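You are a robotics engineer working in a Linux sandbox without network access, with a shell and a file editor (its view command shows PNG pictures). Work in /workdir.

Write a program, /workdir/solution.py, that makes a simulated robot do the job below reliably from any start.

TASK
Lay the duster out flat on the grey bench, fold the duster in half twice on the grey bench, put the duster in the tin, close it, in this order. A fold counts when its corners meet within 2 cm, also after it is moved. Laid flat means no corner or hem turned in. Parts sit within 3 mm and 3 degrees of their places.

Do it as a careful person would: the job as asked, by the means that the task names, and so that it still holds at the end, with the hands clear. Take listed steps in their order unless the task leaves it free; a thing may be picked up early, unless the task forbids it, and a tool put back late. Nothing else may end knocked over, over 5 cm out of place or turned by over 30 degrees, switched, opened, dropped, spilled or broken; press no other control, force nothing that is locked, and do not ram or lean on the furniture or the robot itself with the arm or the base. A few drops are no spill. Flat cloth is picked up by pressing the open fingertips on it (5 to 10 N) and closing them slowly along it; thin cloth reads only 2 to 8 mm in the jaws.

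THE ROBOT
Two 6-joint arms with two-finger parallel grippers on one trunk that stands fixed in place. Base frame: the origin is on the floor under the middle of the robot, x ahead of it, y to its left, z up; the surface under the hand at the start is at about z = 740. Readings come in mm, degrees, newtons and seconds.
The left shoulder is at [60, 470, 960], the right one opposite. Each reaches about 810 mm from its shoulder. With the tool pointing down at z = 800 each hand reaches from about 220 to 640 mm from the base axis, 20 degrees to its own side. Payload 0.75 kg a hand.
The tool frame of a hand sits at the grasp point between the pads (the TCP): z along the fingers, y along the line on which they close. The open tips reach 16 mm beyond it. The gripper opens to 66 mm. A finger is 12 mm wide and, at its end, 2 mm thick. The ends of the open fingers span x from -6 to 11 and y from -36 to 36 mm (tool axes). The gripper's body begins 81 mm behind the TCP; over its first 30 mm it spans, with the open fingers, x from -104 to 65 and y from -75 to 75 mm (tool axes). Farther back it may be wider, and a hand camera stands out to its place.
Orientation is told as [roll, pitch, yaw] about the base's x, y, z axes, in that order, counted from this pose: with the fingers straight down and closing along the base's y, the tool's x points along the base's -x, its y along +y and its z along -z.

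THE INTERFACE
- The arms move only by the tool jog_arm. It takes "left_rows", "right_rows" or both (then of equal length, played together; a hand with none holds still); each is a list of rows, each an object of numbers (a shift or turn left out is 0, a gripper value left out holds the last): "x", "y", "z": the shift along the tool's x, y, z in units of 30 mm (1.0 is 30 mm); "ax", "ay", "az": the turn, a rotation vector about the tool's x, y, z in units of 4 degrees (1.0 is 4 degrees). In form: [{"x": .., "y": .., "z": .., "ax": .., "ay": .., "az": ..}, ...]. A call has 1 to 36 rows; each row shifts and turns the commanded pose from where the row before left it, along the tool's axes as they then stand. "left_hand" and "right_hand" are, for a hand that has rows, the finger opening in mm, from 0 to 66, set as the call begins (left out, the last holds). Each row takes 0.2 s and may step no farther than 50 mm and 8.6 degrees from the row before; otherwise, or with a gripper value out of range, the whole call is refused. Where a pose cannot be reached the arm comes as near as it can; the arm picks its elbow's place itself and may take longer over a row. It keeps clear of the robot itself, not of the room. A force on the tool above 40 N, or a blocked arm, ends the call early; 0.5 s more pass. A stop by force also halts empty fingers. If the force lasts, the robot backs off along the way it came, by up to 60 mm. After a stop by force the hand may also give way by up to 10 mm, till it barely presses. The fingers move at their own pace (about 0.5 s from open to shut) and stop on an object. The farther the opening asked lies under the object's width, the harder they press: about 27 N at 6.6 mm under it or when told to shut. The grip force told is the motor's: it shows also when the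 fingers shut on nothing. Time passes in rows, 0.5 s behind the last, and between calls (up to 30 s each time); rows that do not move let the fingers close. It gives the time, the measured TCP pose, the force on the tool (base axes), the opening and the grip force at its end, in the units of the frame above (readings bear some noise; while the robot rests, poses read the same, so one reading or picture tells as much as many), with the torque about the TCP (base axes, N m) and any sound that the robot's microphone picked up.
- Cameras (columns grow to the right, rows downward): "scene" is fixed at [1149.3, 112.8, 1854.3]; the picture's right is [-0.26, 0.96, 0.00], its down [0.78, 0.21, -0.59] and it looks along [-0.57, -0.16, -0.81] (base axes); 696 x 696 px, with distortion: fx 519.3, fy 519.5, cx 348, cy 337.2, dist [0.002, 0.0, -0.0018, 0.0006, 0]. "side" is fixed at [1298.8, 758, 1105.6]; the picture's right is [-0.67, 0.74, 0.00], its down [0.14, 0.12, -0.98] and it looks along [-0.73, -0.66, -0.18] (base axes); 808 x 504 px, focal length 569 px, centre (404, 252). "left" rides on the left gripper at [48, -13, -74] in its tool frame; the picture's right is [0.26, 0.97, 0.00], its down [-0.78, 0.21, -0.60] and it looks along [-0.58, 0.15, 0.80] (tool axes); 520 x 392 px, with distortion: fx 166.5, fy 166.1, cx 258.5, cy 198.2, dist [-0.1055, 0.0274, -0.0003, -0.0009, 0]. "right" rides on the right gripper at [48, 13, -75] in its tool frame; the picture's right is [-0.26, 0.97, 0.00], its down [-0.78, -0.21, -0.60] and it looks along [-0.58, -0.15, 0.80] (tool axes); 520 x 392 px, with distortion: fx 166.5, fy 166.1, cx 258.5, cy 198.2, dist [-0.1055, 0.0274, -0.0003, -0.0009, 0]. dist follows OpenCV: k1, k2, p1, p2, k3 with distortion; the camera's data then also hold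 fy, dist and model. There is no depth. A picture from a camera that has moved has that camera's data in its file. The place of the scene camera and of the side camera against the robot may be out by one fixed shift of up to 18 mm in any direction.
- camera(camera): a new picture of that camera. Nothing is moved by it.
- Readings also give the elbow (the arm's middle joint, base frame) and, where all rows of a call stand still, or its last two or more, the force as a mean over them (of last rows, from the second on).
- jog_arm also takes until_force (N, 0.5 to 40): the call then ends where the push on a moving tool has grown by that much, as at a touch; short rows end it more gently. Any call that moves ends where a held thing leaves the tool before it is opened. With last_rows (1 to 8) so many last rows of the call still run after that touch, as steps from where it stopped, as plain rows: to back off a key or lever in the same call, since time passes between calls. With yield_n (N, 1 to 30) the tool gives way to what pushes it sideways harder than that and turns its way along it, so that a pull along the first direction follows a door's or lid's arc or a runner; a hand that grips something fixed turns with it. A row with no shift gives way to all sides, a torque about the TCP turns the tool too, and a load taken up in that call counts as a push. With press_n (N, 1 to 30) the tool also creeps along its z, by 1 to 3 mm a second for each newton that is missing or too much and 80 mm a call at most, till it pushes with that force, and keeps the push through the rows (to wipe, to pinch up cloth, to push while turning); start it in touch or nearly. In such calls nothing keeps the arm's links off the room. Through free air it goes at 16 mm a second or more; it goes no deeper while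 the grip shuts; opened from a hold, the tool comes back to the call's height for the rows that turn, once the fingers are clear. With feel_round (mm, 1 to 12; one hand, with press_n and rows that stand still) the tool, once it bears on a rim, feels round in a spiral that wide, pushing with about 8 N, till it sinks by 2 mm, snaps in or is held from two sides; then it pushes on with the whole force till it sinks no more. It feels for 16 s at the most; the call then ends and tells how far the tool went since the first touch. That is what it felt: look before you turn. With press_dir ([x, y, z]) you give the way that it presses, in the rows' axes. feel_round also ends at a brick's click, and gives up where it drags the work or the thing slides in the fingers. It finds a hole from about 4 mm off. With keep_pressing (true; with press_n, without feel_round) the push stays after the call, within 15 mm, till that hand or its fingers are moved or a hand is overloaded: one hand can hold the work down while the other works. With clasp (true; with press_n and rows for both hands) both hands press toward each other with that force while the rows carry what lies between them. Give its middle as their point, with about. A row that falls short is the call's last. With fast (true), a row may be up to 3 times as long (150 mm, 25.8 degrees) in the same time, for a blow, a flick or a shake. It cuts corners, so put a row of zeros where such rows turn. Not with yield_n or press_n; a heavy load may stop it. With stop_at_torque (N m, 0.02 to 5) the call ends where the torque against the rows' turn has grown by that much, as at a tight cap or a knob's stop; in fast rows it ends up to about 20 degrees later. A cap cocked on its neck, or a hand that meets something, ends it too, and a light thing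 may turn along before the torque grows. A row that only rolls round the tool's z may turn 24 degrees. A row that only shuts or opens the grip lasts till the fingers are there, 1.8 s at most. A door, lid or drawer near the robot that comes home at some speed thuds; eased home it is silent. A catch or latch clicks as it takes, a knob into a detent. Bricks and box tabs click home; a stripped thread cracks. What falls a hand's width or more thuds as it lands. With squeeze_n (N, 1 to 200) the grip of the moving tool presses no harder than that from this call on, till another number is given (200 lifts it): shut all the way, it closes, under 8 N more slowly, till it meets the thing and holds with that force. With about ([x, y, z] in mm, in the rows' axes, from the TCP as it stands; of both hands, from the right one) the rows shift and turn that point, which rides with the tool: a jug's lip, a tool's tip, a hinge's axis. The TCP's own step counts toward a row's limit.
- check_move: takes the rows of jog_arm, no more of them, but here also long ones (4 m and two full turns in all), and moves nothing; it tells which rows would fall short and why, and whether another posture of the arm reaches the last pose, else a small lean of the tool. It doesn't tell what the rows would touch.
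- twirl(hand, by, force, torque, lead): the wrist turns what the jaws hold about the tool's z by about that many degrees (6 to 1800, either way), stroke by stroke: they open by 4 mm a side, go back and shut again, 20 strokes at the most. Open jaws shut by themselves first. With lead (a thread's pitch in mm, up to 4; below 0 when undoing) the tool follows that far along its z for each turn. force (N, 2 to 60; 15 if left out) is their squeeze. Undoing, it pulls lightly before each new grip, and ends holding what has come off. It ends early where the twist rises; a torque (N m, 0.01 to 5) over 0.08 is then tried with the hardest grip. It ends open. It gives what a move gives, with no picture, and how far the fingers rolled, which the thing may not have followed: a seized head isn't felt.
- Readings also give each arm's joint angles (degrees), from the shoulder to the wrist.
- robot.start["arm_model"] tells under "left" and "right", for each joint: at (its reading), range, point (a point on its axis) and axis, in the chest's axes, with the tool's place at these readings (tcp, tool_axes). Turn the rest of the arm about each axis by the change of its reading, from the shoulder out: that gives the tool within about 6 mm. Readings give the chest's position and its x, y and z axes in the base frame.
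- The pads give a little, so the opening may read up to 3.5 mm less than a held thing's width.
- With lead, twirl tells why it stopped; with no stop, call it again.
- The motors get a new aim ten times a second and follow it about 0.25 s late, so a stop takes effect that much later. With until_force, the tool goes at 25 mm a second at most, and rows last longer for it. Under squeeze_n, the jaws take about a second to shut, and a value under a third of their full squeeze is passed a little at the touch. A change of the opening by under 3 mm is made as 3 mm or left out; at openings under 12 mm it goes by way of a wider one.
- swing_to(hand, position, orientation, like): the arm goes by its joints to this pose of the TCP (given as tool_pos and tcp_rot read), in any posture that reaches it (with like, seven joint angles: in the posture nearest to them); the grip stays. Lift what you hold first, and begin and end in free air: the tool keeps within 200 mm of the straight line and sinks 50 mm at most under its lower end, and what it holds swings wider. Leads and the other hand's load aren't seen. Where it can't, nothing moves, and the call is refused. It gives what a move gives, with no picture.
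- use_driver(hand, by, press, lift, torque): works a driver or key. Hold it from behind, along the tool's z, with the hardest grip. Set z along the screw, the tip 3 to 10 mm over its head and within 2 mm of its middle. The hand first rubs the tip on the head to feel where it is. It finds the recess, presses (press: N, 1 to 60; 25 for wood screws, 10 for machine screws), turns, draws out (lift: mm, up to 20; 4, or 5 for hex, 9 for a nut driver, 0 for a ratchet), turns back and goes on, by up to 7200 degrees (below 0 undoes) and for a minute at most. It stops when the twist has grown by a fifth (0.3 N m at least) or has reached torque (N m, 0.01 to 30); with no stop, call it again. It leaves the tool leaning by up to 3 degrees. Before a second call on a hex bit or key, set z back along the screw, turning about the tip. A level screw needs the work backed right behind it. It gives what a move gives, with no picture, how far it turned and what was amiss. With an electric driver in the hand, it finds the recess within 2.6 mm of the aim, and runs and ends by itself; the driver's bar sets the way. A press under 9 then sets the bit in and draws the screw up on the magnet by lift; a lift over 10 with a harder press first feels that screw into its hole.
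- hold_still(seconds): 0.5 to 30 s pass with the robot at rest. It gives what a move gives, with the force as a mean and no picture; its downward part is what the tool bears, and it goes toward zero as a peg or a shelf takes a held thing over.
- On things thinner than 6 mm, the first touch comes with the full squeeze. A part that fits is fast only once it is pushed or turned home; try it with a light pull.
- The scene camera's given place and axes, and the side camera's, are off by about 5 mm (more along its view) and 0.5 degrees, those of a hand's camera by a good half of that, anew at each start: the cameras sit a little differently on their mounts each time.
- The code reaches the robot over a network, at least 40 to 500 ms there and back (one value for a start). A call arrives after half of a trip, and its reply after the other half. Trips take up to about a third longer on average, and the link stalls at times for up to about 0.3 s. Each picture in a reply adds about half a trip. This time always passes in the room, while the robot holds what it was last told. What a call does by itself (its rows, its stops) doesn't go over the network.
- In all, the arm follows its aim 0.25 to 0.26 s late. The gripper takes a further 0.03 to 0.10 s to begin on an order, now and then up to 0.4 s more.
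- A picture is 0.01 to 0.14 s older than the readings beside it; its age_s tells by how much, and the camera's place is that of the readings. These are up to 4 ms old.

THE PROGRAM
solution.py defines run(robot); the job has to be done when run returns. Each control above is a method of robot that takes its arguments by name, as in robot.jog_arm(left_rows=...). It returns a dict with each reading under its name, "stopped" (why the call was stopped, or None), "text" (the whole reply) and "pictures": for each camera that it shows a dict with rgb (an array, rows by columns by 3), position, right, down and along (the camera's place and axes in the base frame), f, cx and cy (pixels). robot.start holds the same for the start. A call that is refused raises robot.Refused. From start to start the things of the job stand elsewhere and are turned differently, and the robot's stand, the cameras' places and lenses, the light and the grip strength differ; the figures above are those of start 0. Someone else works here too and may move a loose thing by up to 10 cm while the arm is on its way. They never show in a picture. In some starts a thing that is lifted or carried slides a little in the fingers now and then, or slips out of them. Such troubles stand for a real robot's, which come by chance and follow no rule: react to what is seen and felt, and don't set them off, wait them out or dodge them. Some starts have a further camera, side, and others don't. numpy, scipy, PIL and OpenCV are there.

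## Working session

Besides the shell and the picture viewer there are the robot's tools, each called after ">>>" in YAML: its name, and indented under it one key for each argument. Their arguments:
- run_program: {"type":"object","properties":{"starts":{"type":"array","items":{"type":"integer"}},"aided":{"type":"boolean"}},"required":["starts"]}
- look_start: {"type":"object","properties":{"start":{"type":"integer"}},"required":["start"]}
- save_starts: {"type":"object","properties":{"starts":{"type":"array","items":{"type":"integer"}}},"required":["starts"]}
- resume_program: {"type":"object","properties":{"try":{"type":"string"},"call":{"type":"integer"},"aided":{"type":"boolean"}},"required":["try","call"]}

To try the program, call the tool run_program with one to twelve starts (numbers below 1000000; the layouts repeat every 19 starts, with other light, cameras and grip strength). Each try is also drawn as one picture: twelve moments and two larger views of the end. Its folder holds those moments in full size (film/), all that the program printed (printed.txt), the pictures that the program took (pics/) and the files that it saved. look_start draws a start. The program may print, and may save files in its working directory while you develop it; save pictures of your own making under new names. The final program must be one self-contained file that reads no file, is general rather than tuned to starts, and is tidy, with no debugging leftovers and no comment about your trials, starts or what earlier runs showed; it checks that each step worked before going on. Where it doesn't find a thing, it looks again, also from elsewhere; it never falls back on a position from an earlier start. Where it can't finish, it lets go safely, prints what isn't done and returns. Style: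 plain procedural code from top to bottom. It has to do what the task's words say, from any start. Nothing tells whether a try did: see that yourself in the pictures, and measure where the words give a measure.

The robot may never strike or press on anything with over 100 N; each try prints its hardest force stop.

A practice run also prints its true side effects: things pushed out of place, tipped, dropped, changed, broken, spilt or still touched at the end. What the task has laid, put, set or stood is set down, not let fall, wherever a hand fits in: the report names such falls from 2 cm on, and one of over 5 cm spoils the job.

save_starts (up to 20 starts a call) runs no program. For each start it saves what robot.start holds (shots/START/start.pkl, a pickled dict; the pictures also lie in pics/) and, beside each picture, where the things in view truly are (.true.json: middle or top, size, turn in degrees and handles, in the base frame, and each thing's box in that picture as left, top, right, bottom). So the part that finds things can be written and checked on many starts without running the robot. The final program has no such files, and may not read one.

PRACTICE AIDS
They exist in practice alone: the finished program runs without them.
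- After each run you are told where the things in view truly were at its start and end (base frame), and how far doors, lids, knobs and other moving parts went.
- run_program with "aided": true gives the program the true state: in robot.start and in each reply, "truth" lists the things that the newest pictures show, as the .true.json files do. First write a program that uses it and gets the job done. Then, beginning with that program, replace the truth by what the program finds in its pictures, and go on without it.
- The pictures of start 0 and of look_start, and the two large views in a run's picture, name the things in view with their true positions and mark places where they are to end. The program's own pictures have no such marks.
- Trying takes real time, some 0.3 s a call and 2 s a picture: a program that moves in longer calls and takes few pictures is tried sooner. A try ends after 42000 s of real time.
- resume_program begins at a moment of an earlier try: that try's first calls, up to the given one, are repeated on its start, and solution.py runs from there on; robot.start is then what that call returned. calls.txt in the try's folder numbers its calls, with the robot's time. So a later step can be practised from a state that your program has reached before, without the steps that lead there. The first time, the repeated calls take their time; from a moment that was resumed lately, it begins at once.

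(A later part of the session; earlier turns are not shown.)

```bash
cd /workdir && cat src/c_motion.py src/d_cloth.py
```

```text
# ---------------------------------------------------------------- moving the arms

SAG = np.array([0.0, 0.27, 0.2, 0.6, 0.0, -0.35])       # a joint's reading less its command, without friction
STICK = np.array([0.25, 0.5, 0.42, 0.17, 0.17, 0.25])   # how far a joint trails its command


def take(reply):
    """Stores the readings of a reply."""
    S.reply = reply
    for hand in HANDS:
        arm = S.arm[hand]
        axes = Rotation.from_euler("xyz", reply[hand + "_tcp_rot"], degrees=True).as_matrix() @ DOWN_POSE
        q = inverse(arm, np.array(reply[hand + "_tool_pos"], float), axes)
        arm.q = np.array(reply[hand + "_joint angles"], float)[JOINTS] if q is None else q
        arm.gap, arm.squeeze = reply[hand + "_finger_gap"], reply[hand + "_grip_force"]
        arm.force = np.array(reply.get(hand + "_mean force") or reply[hand + "_wrist_force"], float)
        arm.moment = np.array(reply[hand + "_moment"], float)
    return reply


def pose_of(hand):
    return pose_at(hand, S.arm[hand].q)


def rows_between(a, b, step, spin):
    return max(1, math.ceil(norm(b[0] - a[0]) / step), math.ceil(norm(turn_between(a[1], b[1])) / spin))


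def row_from(a, b):
    shift, spin = a[1].T @ (b[0] - a[0]) / 30, a[1].T @ turn_between(a[1], b[1]) / 4
    return dict(zip(("x", "y", "z", "ax", "ay", "az"), map(float, np.r_[shift, spin])))


def joint_leg(hand, q, goal, count):
    """Joint readings along the straight line to a pose or, where that leaves the reach, by the joints."""
    end, start = joints_for(hand, goal, 0.0), pose_at(hand, q)
    if end is None:
        raise OutOfReach(f"the {hand} hand cannot reach {np.round(goal[0])}")
    leg = [joints_for(hand, between(start, goal, i / count), 0.0) for i in range(1, count)] + [end]
    if any(point is None for point in leg):
        return [q + (end - q) * (i + 1) / count for i in range(count)]
    return leg


def plan_rows(tracks, pace):
    """Rows that take the arms along their joint readings, each joint led by as much as it trails."""
    rows = {hand: [] for hand in tracks}
    for points in zip(*tracks.values()):
        steps = {}
        for hand, q in zip(tracks, points):
            arm = S.arm[hand]
            last = forward(arm, arm.planned - SAG + STICK * arm.lead)
            arm.planned, arm.lead = q, np.clip(arm.lead + (q - arm.planned) / 0.08, -1, 1)
            steps[hand] = last, forward(arm, q - SAG + STICK * arm.lead)
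        count = max(rows_between(*step, pace * 48.0, pace * 8.3) for step in steps.values())
        for hand, step in steps.items():
            rows[hand] += [row_from(between(*step, i / count), between(*step, (i + 1) / count)) for i in range(count)]
    return rows


def aim_of(hand):
    return pose_at(hand, S.arm[hand].planned)


def move(paths, step=30.0, grips=None, touching=False, **options):
    """Moves hands together through their lists of poses, step mm to a row. Gives why it was stopped, or None.
    Unless a hand is touching something, its next move starts from where it has got to."""
    paths = {hand: [aim_of(hand)] + (path if isinstance(path, list) else [path]) for hand, path in paths.items()}
    tracks, pace = {hand: [S.arm[hand].planned] for hand in paths}, 3.0 if options.get("fast") else 1.0
    for k in range(1, max(map(len, paths.values()))):
        legs = {hand: (path[min(k, len(path)) - 1], path[min(k, len(path) - 1)]) for hand, path in paths.items()}
        count = max(rows_between(*leg, step, pace * 6.5) for leg in legs.values())
        for hand, leg in legs.items():
            tracks[hand] += joint_leg(hand, tracks[hand][-1], leg[1], count)
    rows = plan_rows({hand: track[1:] for hand, track in tracks.items()}, pace)
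    options.update({hand + "_hand": float(gap) for hand, gap in (grips or {}).items()})
    stopped = None
    for first in range(0, max(map(len, rows.values())), 36):
        if not stopped:
            part = {hand + "_rows": rows[hand][first:first + 36] for hand in rows}
            stopped = take(S.robot.jog_arm(**part, **options))["stopped"]
    for hand in paths:
        if stopped or not touching:
            S.arm[hand].planned = S.arm[hand].q
    return stopped


def still(hands, count=1, grips=None, **options):
    """Rows that do not move: for the fingers, for pressing and for a steady force reading."""
    options.update({hand + "_hand": float(gap) for hand, gap in (grips or {}).items()})
    return take(S.robot.jog_arm(**{hand + "_rows": [{}] * count for hand in hands}, **options))


def settle(goals, within=1.5, tries=3):
    """Corrects what the soft joints leave over."""
    for _ in range(tries):
        off = {hand: goal for hand, goal in goals.items() if norm(pose_of(hand)[0] - goal[0]) > within}
        if not off:
            break
        move(off)


def look(camera):
    return make_view(camera, S.robot.camera(camera=camera)["pictures"][camera])


def within_reach(hand, pose):
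    """The pose or, if the arm does not reach it, the nearest one on the way to the parking place."""
    for share in np.arange(0.0, 1.0, 0.04):
        if joints_for(hand, between(pose, parked(hand), share), 2.0) is not None:
            return between(pose, parked(hand), share)
    return parked(hand)


def raised(hand, by):
    return within_reach(hand, shifted(aim_of(hand), by * UP))


def begin(robot):
    S.robot, S.scene_error, S.chance = robot, np.zeros(6), np.random.default_rng(0)
    S.arm = {hand: load_arm(hand, robot.start) for hand in HANDS}
    take(robot.start)
    for arm in S.arm.values():
        arm.planned, arm.lead = arm.q, np.zeros(6)


def parked(hand):
    return above((300.0, 330.0 * SIDE[hand]), 260.0), grip_axes(-30.0 * SIDE[hand])


def park(hands=HANDS):
    """Takes the hands up and out of the scene camera's view of the work."""
    away = [hand for hand in hands if norm(aim_of(hand)[0] - parked(hand)[0]) > 25]
    if away:
        move({hand: [raised(hand, max(0.0, BENCH_Z + 100 - aim_of(hand)[0][2])), parked(hand)] for hand in away}, 40.0)


def survey():
    """Pictures in which to seek a thing: from the scene camera, then with the hands parked, then from the hands."""
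    yield look("scene")
    park()
    yield look("scene")
    for y, yaw in ((330.0, 0.0), (170.0, 0.0), (400.0, 60.0)):
        move({hand: (above((350.0, SIDE[hand] * y), 260.0), grip_axes(SIDE[hand] * yaw)) for hand in HANDS}, 40.0)
        yield from map(look, HANDS)
    park()


def notice(name, view, lift=0.0):
    """Seeks the lid or the tin in a picture and takes note of its place. Tells whether it was found."""
    found = find_lid(view, LID_TOP + lift) if name == "lid" else find_tin(view)
    if found is not None:
        S.things[name] = fit_thing(name, found, view, lift)[0]
    return found is not None


def locate(name, lift=0.0):
    if not any(notice(name, view, lift) for view in survey()):
        raise Trouble(f"the {name} is not to be seen")


def see_closely(hand, name, lift=0.0):
    """Refines the thing's place with the hand's camera. Gives how much higher than told its four corners are,
    or None if it is not where it was thought to be."""
    thing, agree, heights = fit_thing(name, S.things[name], look(hand), lift, loose=True)
    note("closely", hand, name, thing - S.things[name], agree, heights, quiet=agree >= 22)
    if agree < 22 or norm((thing - S.things[name])[:2]) > 20 or abs(heights).max() > 14:
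        return None
    S.things[name] = thing
    return heights


def calibrate():
    """Looks at the lid, the tin and the bench from several postures and fits the arms and cameras to them.
    Tells whether the pictures agree with the result."""
    views = [look("scene")] + [make_view(hand, S.robot.start["pictures"][hand]) for hand in HANDS]
    S.things = {"bench": find_bench(views[0])}
    locate("lid")
    locate("tin")
    for dx, dy, height, yaw, lean in ((0, 0, 195, 0, 0), (0, -60, 145, 85, 0), (20, -40, 145, 0, 25), (0, 40, 125, -90, 0),
                                      (-20, 60, 145, -130, 0), (-60, -120, 145, -30, 10)):
        goals = {}
        for hand, name in zip(HANDS, ("lid", "tin")):
            x, y = np.clip(S.things[name][0], 280.0, 470.0) + dx, max(SIDE[hand] * S.things[name][1], 260.0) + dy
            goals[hand] = within_reach(hand, (above((x, SIDE[hand] * y), height), grip_axes(SIDE[hand] * yaw, lean)))
        move({hand: [goal, goal] for hand, goal in goals.items()}, 38.0, {hand: OPEN for hand in HANDS})
        views += [look(hand) for hand in HANDS]
    agree = adjust(views)
    note("calibrated", *[f"{share:.2f}/{count}" for share, count in agree.values()])
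    return all(share > 0.6 for share, _ in agree.values())


# ---------------------------------------------------------------- seeing the duster

CORNER_WEIGHTS = (-0.087, -0.29, 5.4, 0.019, -1.39, -5.6)


def cloth_mask(plan, dimmest):
    """Where the plan shows the duster, out to the middle of its blurred edge, at no less than a share of its usual brightness."""
    sure = is_purple(plan)
    if not sure.any():
        return sure
    tint = plan[..., 0] + plan[..., 2] - 2 * plan[..., 1]
    edge = (cv2.dilate(sure.astype(np.uint8), np.ones((11, 11))) > 0) & (plan[..., 0] > plan[..., 1])
    return (sure | edge & (tint > 0.42 * np.median(tint[sure]))) & (plan[..., 2] > dimmest * np.median(plan[sure, 2]))


def footprint(view, low, high, height=1.5, dimmest=0.0):
    """The duster's outline as points 1 mm apart, anticlockwise, and for each how bright it is just outside:
    about 1 on bare bench, less in the shadow of a raised fold, and dark where the robot hides the hem."""
    plan = plan_view(view, low, high, height, 1.0)
    mask = cv2.morphologyEx(cloth_mask(plan, dimmest).astype(np.uint8), cv2.MORPH_CLOSE, np.ones((7, 7)))
    mask = cv2.morphologyEx(mask, cv2.MORPH_OPEN, np.ones((3, 3)))
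    contours = cv2.findContours(mask, cv2.RETR_EXTERNAL, cv2.CHAIN_APPROX_NONE)[0]
    if not contours or max(map(cv2.contourArea, contours)) < 400:
        return None, None
    points = gaussian_filter1d(low + max(contours, key=cv2.contourArea)[:, 0, ::-1], 1.0, axis=0, mode="wrap")
    run = np.r_[0, np.cumsum(np.linalg.norm(np.diff(points, axis=0), axis=1))]
    outline = np.stack([np.interp(np.arange(0, run[-1], 1.0), run, points[:, k]) for k in (0, 1)], -1)
    outward = unit(np.roll(outline, 4, 0) - np.roll(outline, -4, 0))[:, ::-1] * [-1, 1]
    beside = np.array([outline + gap * outward - low for gap in (3.0, 6.0)])
    return outline, sample(plan.max(-1), beside[..., ::-1]).min(0)


def line_through(points):
    """Middle, direction (first to last) and scatter of a row of points."""
    middle = points.mean(0)
    direction = np.linalg.svd(points - middle, full_matrices=False)[2][0]
    direction = direction * np.sign(direction @ (points[-1] - points[0]))
    return middle, direction, float(np.std((points - middle) @ across(direction)))


def crossing(first, second):
    """Where two lines meet."""
    (p, u, _), (q, v, _) = first, second
    return p + u * ((q - p) @ across(v)) / (u @ across(v) + 1e-9)


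def find_corners(outline, light, eye):
    """The outline's pointed places, best first. Merit is the log of the odds that one is a corner of the duster and
    no fold's tip: it is sharp, casts no shadow, lies far out and does not rise away from the eye."""
    count, corners = len(outline), []
    back, ahead = unit(np.roll(outline, 14, 0) - outline), unit(np.roll(outline, -14, 0) - outline)
    bend = wrap(np.degrees(np.arctan2(ahead[:, 1], ahead[:, 0]) - np.arctan2(-back[:, 1], -back[:, 0])))
    for i in np.flatnonzero(bend > 35):
        around = np.arange(i - 12, i + 13) % count
        if bend[i] < bend[around].max():
            continue
        lines = []
        for way in (1, -1):
            points, run = outline[(i + way * np.arange(5, 55)) % count], 14
            while run < 50 and line_through(points[:run + 6])[2] < 0.45 + 0.004 * run:
                run += 6
            lines.append(line_through(points[:run]))
        u, v = lines[0][1], lines[1][1]
        angle = wrap(heading(v) - heading(u))
        if not 20 < angle < 140:
            continue
        place = crossing(*lines)
        blunt = float(np.linalg.norm(outline - place, axis=1).min())
        place, inward = place if blunt < 5 else outline[i], unit(u + v)
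        cues = [max(0.0, angle - 90), min(blunt, 10.0), light[around].min(),
                norm(place - outline.mean(0)), inward @ unit(eye[:2] - place), 1.0]
        merit = float(np.dot(cues, CORNER_WEIGHTS))
        corners.append(SimpleNamespace(place=place, inward=inward, angle=angle, index=i, merit=merit))
    return sorted(corners, key=lambda corner: -corner.merit)


def area_of(outline):
    return cv2.contourArea(outline.astype(np.float32))


def tips_of(outline):
    """The four points of the outline that span the largest quadrilateral, anticlockwise."""
    hull = cv2.convexHull(outline.astype(np.float32))[:, 0].astype(float)
    hull = hull[np.argsort([heading(point - hull.mean(0)) for point in hull])]
    best = 0.0, None
    for i, first in enumerate(hull):
        for j in range(i + 2, len(hull)):
            sides = (hull - first) @ across(hull[j] - first)
            if np.ptp(sides) > best[0]:
                best = np.ptp(sides), [i, sides.argmin(), j, sides.argmax()]
    return hull[best[1]]


def sharpened(outline, tip):
    """Where the hems beside this tip of the outline would meet if its corner lay flat."""
    index = np.linalg.norm(outline - tip, axis=1).argmin()
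    place = crossing(*(line_through(outline[(index + way * np.arange(30, 70)) % len(outline)]) for way in (1, -1)))
    return place if norm(place - tip) < 27 and norm(place - outline.mean(0)) > norm(tip - outline.mean(0)) else tip


def square_through(tips):
    """(x, y, yaw) of the square that fits four points best; its corners are in the points' order."""
    middle = tips.mean(0)
    spokes = sum(complex(*(tip - middle)) * (-1j) ** k for k, tip in enumerate(tips))
    return np.r_[middle, math.degrees(np.angle(spokes)) - 45.0]


def fit_box(points, box):
    """Fits a rectangle (x, y, yaw, length along yaw, width) to outline points."""
    first, box = np.array(box, float), np.array(box, float)
    for reach in (30.0, 20.0, 12.0, 8.0, 5.0):
        normal, pull = 0.01 * np.eye(5), 0.01 * (first - box)
        for k in range(4):
            out = toward(box[2] + 90 * k)
            depth, along = (points - box[:2]) @ out - box[3 + k % 2] / 2, (points - box[:2]) @ across(out)
            near = (abs(depth) < reach) & (abs(along) < box[4 - k % 2] / 2 - 8)
            rows = np.tile(np.r_[out, 0.0, 0.5 * (k % 2 == 0), 0.5 * (k % 2)], (near.sum(), 1))
            rows[:, 2] = -np.radians(along[near])
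            weights = 1 / (1 + (3 * depth[near] / reach) ** 2)
            normal += rows.T @ (rows * weights[:, None])
            pull += rows.T @ (weights * depth[near])
        box += np.linalg.solve(normal, pull)
    return box


def box_round(outline, yaw=0.0):
    """The rectangle that fits the outline, counted from the side nearest to yaw, and how far the two stray apart."""
    middle, size, angle = cv2.minAreaRect(outline.astype(np.float32))
    quarters = round((yaw - angle) / 90)
    box = fit_box(outline, np.r_[middle, angle + 90 * quarters, size[::-1] if quarters % 2 else size])
    axes = np.array([toward(box[2]), toward(box[2] + 90)])
    local = (outline - box[:2]) @ axes.T
    corners = box[3:] / 2 * np.array([(1, 1), (1, -1), (-1, 1), (-1, -1)])
    blunt = np.linalg.norm(local[:, None] - corners, axis=2).min(0)
    return box, float(max(blunt.max(), abs((abs(local) - box[3:] / 2).max(1)).max()))


def is_sized(box, length, width, within):
    return abs(box[3] - length) < within and abs(box[4] - width) < within


def see_box(view, box, least=0.6):
    """The duster's rectangle as a hand's own camera shows it, or None where too little of its outline lies on one."""
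    reach = max(box[3:]) * 0.75 + 110
    outline, light = footprint(view, box[:2] - reach, box[:2] + reach)
    if outline is None or (light > 0.45).sum() < 100:
        return None
    found = fit_box(outline[light > 0.45], box)
    local = (outline[light > 0.45] - found[:2]) @ np.array([toward(found[2]), toward(found[2] + 90)]).T
    on_rim = np.mean(abs((abs(local) - found[3:] / 2).max(1)) < 8)
    note("box", view.name, found, found[:2] - box[:2], f"{on_rim:.2f}", quiet=True)
    return found if on_rim > least and norm(found[:2] - box[:2]) < 30 else None


def see_duster():
    """Parks the hands and gives the duster's outline and its corners. Takes note if the tin or the lid has been moved."""
    park()
    for view in survey():
        if view.name == "scene":
            notice("tin", view)
            notice("lid", view)
        outline, light = footprint(view, *bench_limits(-30.0))
        if outline is not None:
            park()
            witness(outline)
            return outline, find_corners(outline, light, view.place)
    raise Trouble("the duster is not to be seen")
```

```bash
cd /workdir && cat src/e_grips.py src/f_flatten.py
```

```text
# ---------------------------------------------------------------- room for the hands, and pinching cloth

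HAND_BALLS = np.array([(0, 0, -50, 36), (0, 45, -112, 36), (0, -45, -112, 36), (-76, 0, -125, 36), (-36, 0, -115, 32),
                       (40, 0, -95, 26), (0, 0, -165, 45), (0, 0, -215, 45)], float)   # tool axes from the tips, radius
DECK_X, DECK_Z = 186.0, 836.0           # the front and the top of the robot's own deck
APART = 14.0                            # the least room between the two hands
SPAN = 56.0                             # the opening at which cloth is pinched
HOLDS = 1.2                             # the least opening that tells of cloth in the jaws
FOUR_LAYERS = (2.7, 7.0)                # the openings that tell of four layers
GENTLE = 2.2                            # the opening that holds four layers lightly and two not at all


def balls(pose):
    return pose[0] + HAND_BALLS[:, :3] @ pose[1].T


def hand_gap(a, b):
    """The room between two hands at these poses."""
    radii = HAND_BALLS[:, 3]
    return float((np.linalg.norm(balls(a)[:, None] - balls(b)[None], axis=2) - radii[:, None] - radii[None]).min())


def outside_square(thing, half, points):
    """How far points lie outside a square, seen from above."""
    offsets = np.asarray(points, float)[..., :2] - thing[:2]
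    over = np.abs(np.stack([offsets @ toward(thing[2]), offsets @ toward(thing[2] + 90)], -1)) - half
    return np.linalg.norm(np.maximum(over, 0), axis=-1)


def has_room(hand, pose, things=("lid", "tin")):
    """Whether the arm reaches the pose with the hand clear of the deck, the bench and the things."""
    centres, radii = balls(pose), HAND_BALLS[:, 3]
    room = [np.hypot(np.maximum(centres[:, 0] - DECK_X, 0), np.maximum(centres[:, 2] - DECK_Z, 0)) - radii,
            (centres[:, 2] - BENCH_Z - 10 - radii)[1:]]
    tips = pose[0] + np.outer([-33.0, 0.0, 33.0], pose[1][:, 1])
    centres, radii = np.vstack([centres, tips]), np.r_[radii, 6.0, 6.0, 6.0]
    for name, half, top in (("tin", TIN_HALF, TIN_HEIGHT), ("lid", LID_HALF, LID_TOP), ("lid", 15.0, 35.0)):
        if name in things:
            over = np.maximum(centres[:, 2] - BENCH_Z - top, 0)
            room.append(np.hypot(outside_square(S.things[name], half, centres), over) - radii - 6)
    return min(map(min, room)) > 0 and joints_for(hand, pose, 6.0) is not None


def yaw_for(hand, yaw):
    """The same yaw, counted so that the wrist can turn between any two of them."""
    return wrap(yaw + 45 * SIDE[hand]) - 45 * SIDE[hand]


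def pinch_choices(hand, xy, closing):
    """The ways in which a hand can pinch at xy, its fingers closing along that heading: (cost, yaw, lean)."""
    choices = []
    for yaw in (yaw_for(hand, closing + 90), yaw_for(hand, closing - 90)):
        for lean in (0.0, 12.0, -12.0, 24.0, -24.0, 34.0):
            pose = above(xy, 0.0), grip_axes(yaw, lean)
            if has_room(hand, pose) and has_room(hand, shifted(pose, 110 * UP)):
                choices.append((abs(lean) / 40 + abs(yaw + 45 * SIDE[hand]) / 200, yaw, lean))
    return choices


def pressing(hands, force):
    """The options that make hands press straight down."""
    way = unit(np.mean([aim_of(hand)[1].T @ -UP for hand in hands], 0))
    return dict(press_n=force, press_dir=[float(v) for v in way])


def touch_down(poses, force, grips=None, within=8.0, ways_up=None):
    """Sets the fingertips down at these poses and presses. The soft joints let them land a little too far from the
    shoulder, which is allowed for; where they still land beside, they are set down once more."""
    aims = {hand: shifted(pose, -3.0 * unit((pose[0] - S.arm[hand].points[1]) * [1, 1, 0])) for hand, pose in poses.items()}
    up = ways_up or {hand: UP for hand in poses}
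    for last in (False, True):
        low = {hand: shifted(aim, 9 * up[hand]) for hand, aim in aims.items()}
        move({hand: [shifted(aim, 35 * up[hand]), low[hand]] for hand, aim in aims.items()}, 20.0, grips)
        settle(low, 2.0, 2)
        move({hand: shifted(aim, 2 * up[hand]) for hand, aim in aims.items()}, 3.0, touching=True)
        still(aims, 6, **pressing(aims, force))
        misses = {hand: (pose_of(hand)[0] - poses[hand][0]) * [1, 1, 0] for hand in aims}
        note("landed", *misses.values(), quiet=True)
        aims = {hand: shifted(aims[hand], -0.7 * miss) for hand, miss in misses.items() if norm(miss) > within}
        if last or not aims or any(joints_for(hand, aim, 0.5) is None for hand, aim in aims.items()):
            return
        move({hand: raised(hand, 25.0) for hand in aims}, 15.0)


def level(hands, force):
    """Rolls the pressing hands, by small steps, till both fingertips bear alike, as the torque tells."""
    for _ in range(6):
        uneven = {hand: float(S.arm[hand].moment @ aim_of(hand)[1][:, 0]) for hand in hands}
        note("level", *[f"{m:.2f}" for m in uneven.values()], quiet=True)
        rows = {hand: [{"ax": float(np.clip(0.5 * moment, -0.2, 0.2))}, {}] for hand, moment in uneven.items() if abs(moment) > 0.13}
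        if not rows:
            return
        take(S.robot.jog_arm(**{hand + "_rows": rows[hand] for hand in rows}, **pressing(rows, force)))


def holds(hand):
    return HOLDS < S.arm[hand].gap < 15 and S.arm[hand].squeeze > 2.0


def gather(hands, force, hold):
    """Closes the pressing fingertips slowly along the cloth, to the opening hold, and lifts them a little."""
    for gap in (45.0, 34.0, 24.0, 15.0, 7.0):
        still(hands, 1, {hand: gap for hand in hands}, **pressing(hands, force))
    move({hand: [shifted(aim_of(hand), rise * UP) for rise in (0.3, 0.6, 16.0)] for hand in hands}, 6.0, {hand: hold for hand in hands})


def pinch(poses, force=8.0, tries=2, within=8.0):
    """Presses the open fingertips on the cloth and closes them along it. Tells whether all hands hold some."""
    empty = dict(poses)
    for _ in range(tries):
        touch_down(empty, force, {hand: SPAN for hand in empty}, within)
        level(empty, force)
        gather(empty, force, 0.0)
        note("pinch", [S.arm[hand].gap for hand in empty], quiet=all(map(holds, empty)))
        empty = {hand: pose for hand, pose in poses.items() if not holds(hand)}
        if not empty:
            return True
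    return False


def let_go(hands):
    """Opens the fingers and draws them up off the cloth."""
    still(hands, 2, {hand: OPEN for hand in hands})
    move({hand: [raised(hand, 45.0), raised(hand, 100.0)] for hand in hands}, 20.0)


def set_down(hands):
    """Lowers what the hands hold to the bench, lets go and draws them up."""
    holding = [hand for hand in hands if holds(hand) and aim_of(hand)[0][2] > BENCH_Z + 20]
    if holding:
        move({hand: within_reach(hand, (above(aim_of(hand)[0], 12.0), aim_of(hand)[1])) for hand in holding}, 16.0)
    let_go(hands)


def see_corner(view, corner):
    """The corner as a hand's own camera shows it, or None where it is not there."""
    outline, light = footprint(view, corner.place - 130, corner.place + 130)
    if outline is None:
        return None
    near = [other for other in find_corners(outline, light, view.place)
            if norm(other.place - corner.place) < 25 and light[other.index] > 0.45]
    if near:
        return min(near, key=lambda other: norm(other.place - corner.place) - 3 * other.merit).place
    nearest = outline[np.linalg.norm(outline - corner.place, axis=1).argmin()]
    return nearest if norm(nearest - corner.place) < 60 else None


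def hanging_path(hand, places, yaw, middle):
    """Poses near that yaw, all turned alike, for carrying cloth through the places with the hand on its own side of y = middle."""
    inward = math.copysign(1.0, -SIDE[hand] * toward(yaw)[1])
    ways = [(lean + 1.5 * abs(swing) + 2 * abs(roll), swing, lean, roll) for lean in (0.0, 10.0, 20.0, 30.0, 40.0)
            for swing in (0.0, 18.0, -18.0, 36.0, -36.0) for roll in (0.0, 15.0)]
    for _, swing, lean, roll in sorted(ways):
        poses = [(place, turn([0, -roll, 0]) @ grip_axes(yaw + swing, inward * lean)) for place in places]
        aside = SIDE[hand] * (balls(poses[0])[:, 1] - middle) - HAND_BALLS[:, 3]
        if aside.min() > APART / 2 and all(has_room(hand, pose, ()) for pose in poses):
            return poses
    return None


def hanging_paths(points, y, apart, yaws):
    """For both hands, so far apart along y, the poses at the points (x, height); or None."""
    paths = {hand: hanging_path(hand, [above((x, y + SIDE[hand] * apart / 2), height) for x, height in points], yaws[hand], y)
             for hand in HANDS}
    return None if None in paths.values() else paths


def stretch(most):
    """Draws the hands apart till the cloth between them is just taut. Gives how far apart they are."""
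    pulls = []
    while all(map(holds, HANDS)) and aim_of("left")[0][1] - aim_of("right")[0][1] < most:
        goals = {hand: shifted(aim_of(hand), [0.0, SIDE[hand] * 4.0, 0.0]) for hand in HANDS}
        if move(goals, 2.0, touching=True):
            break
        pulls.append((S.arm["right"].force[1] - S.arm["left"].force[1]) / 2)
        if pulls[-1] > (min(pulls[:-1]) + 2.5 if pulls[:-1] else 8.5):
            break
    apart = pose_of("left")[0][1] - pose_of("right")[0][1] - 6.0
    note("taut", apart)
    return apart


def trail_down(paths, quick):
    """Carries hanging cloth along the paths, down to the bench. The hands pass so many poses before the last
    quickly and from rest, so that the lower hem lands pointing back and is not tucked under."""
    move({hand: path[:-1 - quick] + [path[-2 - quick]] * min(quick, 3) for hand, path in paths.items()}, 16.0)
    note("lay", quick, *tell_heights(), quiet=True)
    if quick:
        move({hand: path[-1 - quick:-1] for hand, path in paths.items()}, 140.0, fast=True)
    move({hand: path[-1] for hand, path in paths.items()}, 9.0)


# ---------------------------------------------------------------- laying the duster flat

PLEAT = 46.0                            # how far from the held hem the pleat is raised
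FLAT_WITHIN = 13.0                      # a corner or hem that is turned in takes more than this off the square
SWOOP = ((0.0, 235.0), (0.0, 188.0), (0.55, 152.0), (0.82, 92.0), (0.93, 64.0), (1.0, 36.0), (0.94, 3.0))  # share of the way, height


def free_middle(y):
    """The y nearest to this one at which the open duster has room between the tin and the lid."""
    right = square_corners(S.things["tin"], TIN_HALF)[:, 1].max()
    left = square_corners(S.things["lid"], LID_HALF)[:, 1].min()
    spare = max(0.0, (left - right - DUSTER) / 2 - 50)
    return float(np.clip(y, (left + right) / 2 - spare, (left + right) / 2 + spare))


def hold_choices(hand, corner, way, body):
    """Ways to pinch a corner whose hem runs to the other hand (way 1: anticlockwise), such that the hand can then
    turn the cloth's body toward the heading body. A flap stays outside the jaws, by which the pleat is later drawn out."""
    angle, choices = float(np.clip(corner.angle, 40.0, 100.0)), []
    side_hem = heading(corner.inward) + way * angle / 2
    swing = wrap(body - side_hem)
    for skew in (0.0, angle / 4, angle / 2):
        closing = side_hem - way * skew
        on_hem = corner.place + toward(side_hem - way * angle) * (13.0 - skew / 6) / toward(angle)[1]
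        place = on_hem + toward(closing) * PLEAT
        choices += [SimpleNamespace(cost=cost + skew / 50 + abs(swing) / 150, corner=corner, yaw=yaw + swing,
                                    pose=(above(place, 0.0), grip_axes(yaw, lean)))
                    for cost, yaw, lean in pinch_choices(hand, place, closing) if -165 < SIDE[hand] * (yaw + swing) < 100]
    return sorted(choices, key=lambda choice: choice.cost)


def pair_worth(first, second, between_them):
    """What it is worth to lift the duster by two corners with so much outline between them:
    most where they are likely to share a hem, and more the farther apart they lie."""
    apart, real = norm(second.place - first.place), expit([first.merit, second.merit])
    share_hem = expit(0.8 * np.log(real).sum() - 0.06 * max(0.0, between_them - DUSTER - 5)
                      - 0.16 * max(0.0, apart - DUSTER) + 0.014 * apart - 1.7)
    return 6.0 * share_hem + real.sum() + min(apart, 280.0) / 80


def choose_pair(outline, corners, tried):
    """The best two corners that both hands can pinch: (heading of the cloth's body, a hold for each hand), or None.
    A heading that was tried the last three times is shunned."""
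    pairs, known = [], {}
    for first, second in itertools.permutations(corners, 2):
        between_them = (second.index - first.index) % len(outline)
        if norm(second.place - first.place) > 90 and between_them < 0.55 * len(outline):
            for hands, body in ((HANDS, 0.0), (HANDS[::-1], 180.0)):
                slant = abs(wrap(heading(across(second.place - first.place)) - body))
                if slant < 115:
                    cost = slant / 120 + 3.0 * (tried[-3:] == [body] * 3) - pair_worth(first, second, between_them)
                    pairs.append((cost, body, hands, (first, second)))
    best = np.inf, None
    for cost, body, hands, ends in sorted(pairs, key=lambda pair: pair[0]):
        if cost + 0.3 > best[0]:
            break
        keys = [(hand, corner.index, body) for hand, corner in zip(hands, ends)]
        for key, corner, way in zip(keys, ends, (1, -1)):
            if key not in known:
                known[key] = hold_choices(key[0], corner, way, body)
        for a, b in itertools.product(known[keys[0]], known[keys[1]]):
            total = cost + (a.cost + b.cost) / 2
            if total < best[0] and min(hand_gap(shifted(a.pose, rise * UP), b.pose) for rise in (-25, 0, 25)) > APART + 4:
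                best = total, (body, dict(zip(hands, (a, b))))
    return best[1]


def pinch_corners(grips):
    """Looks at the corners from just above and pinches them. Tells whether both hands hold cloth."""
    move({hand: shifted(grip.pose, 110 * UP) for hand, grip in grips.items()}, 40.0, {hand: OPEN for hand in grips})
    poses = {}
    for hand, grip in grips.items():
        place = see_corner(look(hand), grip.corner)
        if place is None:
            note("corner gone", hand)
            return False
        poses[hand] = shifted(grip.pose, np.r_[place - grip.corner.place, 0.0])
    return hand_gap(*poses.values()) > APART - 4 and pinch(poses, within=6.0)


def hanging_length():
    """How far the cloth hangs down from the hands, as the scene camera shows it."""
    view, left, right = look("scene"), pose_of("left")[0], pose_of("right")[0]
    drop, share = np.meshgrid(np.arange(0.0, 240.0, 2.0), np.linspace(-0.2, 1.2, 150), indexing="ij")
    sheet = right + share[..., None] * (left - right) - drop[..., None] * UP
    shows = is_purple(sample(view.image, project(view, sheet))).sum(1) > 4
    return drop[shows, 0].max() if shows.any() else DUSTER


def lay_paths(way, y, apart, yaws, length):
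    """For each hand the poses with which cloth that hangs so long is trailed down along x, as far as the arms allow; or None."""
    edge, scale = max(bench_limits()[0][0], 220.0), np.clip((length - 24.0) / (SWOOP[1][1] - 36.0), 0.35, 1.0)
    heights = [min(height, 36.0 + scale * (height - 36.0)) for _, height in SWOOP]
    for short in (0.0, 15.0, 30.0, 50.0, 75.0, 105.0):
        first, last = (230.0 + short / 3, 465.0 - short / 2) if way > 0 else (edge + 305.0 - short, edge + 85.0 - short / 3)
        paths = hanging_paths(list(zip((first + share * (last - first) for share, _ in SWOOP), heights)), y, apart, yaws)
        if paths is not None:
            return paths
    return None


def unpinch(way):
    """Lets go of the pleats, sets the front fingertips on the flap and draws it on till the pleats are out."""
    still(HANDS, 2, {hand: 30.0 for hand in HANDS})
    glance(*HANDS)
    poses = {}
    for hand in HANDS:
        place, axes = aim_of(hand)
        ahead = unit(axes[:, 1] * [1, 1, 0]) * np.sign(way * axes[0, 1])
        dip = 7.0 + math.degrees(math.asin(axes[2, 1])) * np.sign(way * axes[0, 1])
        poses[hand] = turned((above(pose_of(hand)[0] - 22.0 * ahead - [0.0, 18.0 * SIDE[hand], 0.0], 6.0), axes), np.cross(UP, ahead) * dip)
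    for _ in range(8):
        if hand_gap(*poses.values()) < APART:
            poses = {hand: tilted(pose, 90.0 * SIDE[hand], 2.0) for hand, pose in poses.items()}
    move({hand: [within_reach(hand, shifted(pose, rise * UP)) for rise in (10.0, 10.0, 0.0)] for hand, pose in poses.items()},
         6.0, {hand: OPEN for hand in HANDS}, touching=True)
    still(HANDS, 4, **pressing(HANDS, 4.0))
    glance(*HANDS)
    move({hand: within_reach(hand, shifted(aim_of(hand), [way * 52.0, SIDE[hand] * 5.0, 0.0])) for hand in HANDS}, 9.0,
         touching=True, **pressing(HANDS, 4.0))
    move({hand: raised(hand, 60.0) for hand in HANDS}, 15.0)


def swing_round(ends):
    """Lifts the hands and takes them round each other to these poses, no farther apart than they are.
    Tells whether they have room for it."""
    starts = {hand: raised(hand, 90.0) for hand in HANDS}
    halves = {hand: between(starts[hand], ends[hand], 0.5) for hand in HANDS}
    wide, narrow = ((poses["left"][0] - poses["right"][0]) * [1, 1, 0] for poses in (starts, halves))
    outward = unit(narrow) * (norm(wide) - norm(narrow)) / 2
    paths = {hand: [starts[hand], within_reach(hand, shifted(halves[hand], SIDE[hand] * outward)), ends[hand]] for hand in HANDS}
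    gaps = [hand_gap(*(between(*path[k:k + 2], share) for path in paths.values())) for k in (0, 1) for share in (0.3, 0.6, 1.0)]
    note("round", min(gaps), quiet=min(gaps) > APART / 2)
    return min(gaps) > 0 and not move(paths, 24.0)


def spread(body, grips):
    """With a corner in each hand: lifts the duster, draws its hem taut and lays it down, trailing behind the hands.
    They set off so quickly that the lower hem lands pointing back. Tells whether it could."""
    way, y, yaws = -toward(body)[0], free_middle(0.0), {hand: grips[hand].yaw for hand in HANDS}
    apart = norm((pose_of("left")[0] - pose_of("right")[0])[:2])
    hang = hanging_paths([(370.0 - 70.0 * way, 245.0)], y, apart, yaws)
    if hang is None or not swing_round({hand: hang[hand][0] for hand in HANDS}):
        note("no hang", yaws, apart)
        return False
    apart, length = stretch(330.0), hanging_length()
    note("length", length)
    paths = lay_paths(way, y, apart, yaws, length)
    if paths is None:
        note("no path", yaws, apart)
        return False
    trail_down(paths, 4)
    unpinch(way)
    return True


def touch_choices(hand, places):
    """The tool axes with which the shut fingertips reach all these places on the bench: (cost, a pose for each place)."""
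    out, choices = heading(np.mean(places, 0) - S.arm[hand].points[1][:2]), []
    for lean, swing in itertools.product((0.0, 12.0, -12.0, 24.0, -24.0, 34.0), (0.0, 40.0, -40.0)):
        poses = [(above(place, 0.0), grip_axes(out + swing * SIDE[hand], lean)) for place in places]
        if all(has_room(hand, shifted(pose, rise * UP)) for pose in poses for rise in (0.0, 60.0)):
            choices.append((abs(lean) + abs(swing) / 8, poses))
    return choices


def pull_apart(tips, goals, inset, slant):
    """Strokes a fingertip down on each of two opposite corners, slanting from within, and slides the corners to their goals.
    Tells whether the hands have room for it."""
    choices, shifts, ways_up = [], {}, {}
    for hand, i in zip(HANDS, np.argsort(-tips[:, 1])):
        inward = unit(tips[1 - i] - tips[i])
        shifts[hand], ways_up[hand] = np.r_[goals[i] - tips[i], 0.0], np.r_[slant * inward, 1.0]
        choices.append(touch_choices(hand, tips[i] + inset * inward + [np.zeros(2), 35 * slant * inward, goals[i] - tips[i]]))
    pairs = [(a + b, left[0], right[0]) for (a, left), (b, right) in itertools.product(*choices) if min(map(hand_gap, left, right)) > APART]
    if not pairs:
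        return False
    poses = dict(zip(HANDS, min(pairs, key=lambda pair: pair[0])[1:]))
    move({hand: shifted(pose, 35 * ways_up[hand] + 25 * UP) for hand, pose in poses.items()}, 40.0, {hand: 0.0 for hand in HANDS})
    touch_down(poses, 4.0, ways_up=ways_up)
    glance(*HANDS)
    move({hand: shifted(aim_of(hand), shifts[hand]) for hand in HANDS}, 6.0, touching=True, **pressing(HANDS, 4.0))
    move({hand: raised(hand, 60.0) for hand in HANDS}, 15.0)
    return True


def pull_diagonal(outline, turn_number):
    """Draws two opposite corners of the duster out to those of a square. Tells whether the hands could reach any."""
    tips = np.array([sharpened(outline, tip) for tip in tips_of(outline)])
    square = square_through(tips)
    square += np.clip([np.clip(square[0], 375.0, 440.0) - square[0], free_middle(0.0) - square[1], -wrap(square[2], 90.0)],
                      [-45.0, -15.0, -10.0], [45.0, 15.0, 10.0])
    goals = square_corners(square, DUSTER / 2)
    first = int(np.prod(tips[0] - tips[2]) > 0) ^ turn_number % 2
    note("smooth", norm(tips[0] - tips[2]), norm(tips[1] - tips[3]))
    return any(pull_apart(tips[k::2], goals[k::2], 11.0, 1.0) for k in (first, 1 - first))


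def is_flat(outline, within):
    """Whether the outline is the duster's full square, lying where both hands can fold it."""
    (box, stray), tips = box_round(outline), tips_of(outline)
    shortest = np.linalg.norm(tips - np.roll(tips, 1, 0), axis=1).min()
    return (is_sized(box, DUSTER, DUSTER, within) and stray < within and shortest > DUSTER - 8 - within
            and first_fold_holds(box) is not None)


def lies_open(outline, corners):
    """Whether the duster is spread so far that drawing its corners apart may flatten it."""
    likely = np.array([corner.place for corner in corners if corner.merit > -2.5]).reshape(-1, 2)
    all_show = all((np.linalg.norm(likely - tip, axis=1) < 15).any() for tip in tips_of(outline))
    return area_of(outline) > (0.54 if all_show else 0.68) * DUSTER**2


def smooth():
    """Looks at the duster and, where it lies open, draws its diagonals out in turn for as long as it gains by that.
    Gives its outline and corners as last seen."""
    outline, corners = see_duster()
    areas, gaining = [area_of(outline)], lies_open(outline, corners)
    while gaining and not is_flat(outline, min(6.5 + 1.5 * len(areas), FLAT_WITHIN)) and pull_diagonal(outline, len(areas)):
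        outline, corners = see_duster()
        areas.append(area_of(outline))
        gaining = len(areas) < 3 or len(areas) < 8 and max(areas[-2:]) > 1.02 * max(areas[:-2])
    return outline, corners


def inner_places(outline):
    """Points well inside the outline, those farthest from its edge first."""
    points = outline[::12]
    points = np.vstack([points + share * (outline.mean(0) - points) for share in (0.3, 0.6, 1.0)])
    depths = np.array([cv2.pointPolygonTest(outline.astype(np.float32), tuple(map(float, p)), True) for p in points])
    return points[np.argsort(-depths)[:max(1, (depths > 15).sum())]]


def single_hold(outline, corners):
    """A hand and its pose for pinching the duster: at a corner if it can be, else anywhere, also in the tin."""
    spots = [(corner.place + 28 * corner.inward, [heading(corner.inward) + skew for skew in (0, 30, -30)]) for corner in corners]
    spots += [(place, [0.0, 90.0, 45.0, 135.0]) for place in inner_places(outline)]
    for place, closings in spots:
        hands = HANDS if place[1] > 0 else HANDS[::-1]
        if outside_square(S.things["tin"], TIN_INSIDE - 48, place) == 0:
            for yaw in S.things["tin"][2] + 90.0 * np.arange(4):
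                pose = above(place, TIN_FLOOR), grip_axes(yaw)
                if has_room("right", pose, ()) and has_room("right", shifted(pose, 110 * UP), ()):
                    return "right", pose
        for hand in hands:
            choices = [choice for closing in closings for choice in pinch_choices(hand, place, closing)]
            if choices:
                return hand, (above(place, 0.0), grip_axes(*min(choices)[1:]))
    raise Trouble("the duster lies out of reach")


def drag_out(outline, corners):
    """Lifts the duster with one hand till it hangs and trails it down along the middle of the bench."""
    hand, pose = single_hold(outline, corners)
    note("drag", hand, pose[0])
    move({hand: shifted(pose, 100 * UP)}, 40.0, {hand: OPEN})
    if pinch({hand: pose}):
        y, yaw = free_middle(0.0), -50.0 * SIDE[hand]
        path = [within_reach(hand, (above((x, y + SIDE[hand] * side), height), grip_axes(yaw, 20.0)))
                for x, side, height in ((250, -20, 280), (280, -10, 240), (470, 50, 40), (510, 60, 12))]
        move({hand: [raised(hand, 130.0), raised(hand, 260.0)] + path}, 20.0)
    set_down([hand])


def lay_flat(tail):
    """Works on the duster till it lies as a full square within both hands' reach. Gives its rectangle.
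    Tail points to the side on which its free corners are likely to lie."""
    doubtful, tried, failures = [], [], 0
    while S.reply["time"] < PATIENCE:
        try:
            outline, corners = smooth()
            if is_flat(outline, FLAT_WITHIN):
                return box_round(outline)[0]
            for corner in corners:
                trailing = 0 < (outline @ tail).max() - corner.place @ tail + 5 < 25 * norm(tail)
                corner.merit += 2.0 * (trailing and area_of(outline) < 0.62 * DUSTER**2)
                corner.merit += S.chance.normal(0.0, 0.3) - sum(norm(corner.place - place) < 50 for place in doubtful)
            corners = sorted(corners, key=lambda corner: -corner.merit)[:7]
            pair = choose_pair(outline, corners, tried) if failures < 3 else None
            if pair is None:
                doubtful, tail, failures = [], np.zeros(2), 0
                drag_out(outline, corners)
                continue
            confess(pair)
            doubtful, failures = doubtful + [hold.corner.place for hold in pair[1].values()] * 2, failures + 1
            if pinch_corners(pair[1]) and spread(*pair):
                tail, tried, failures = toward(pair[0]), tried + [pair[0]], 0
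                doubtful = [aim_of(hand)[0][:2] - 40 * tail for hand in HANDS]
                continue
        except OutOfReach as reason:
            note(reason)
        set_down(HANDS)
    raise Trouble("the duster will not lie flat")
```

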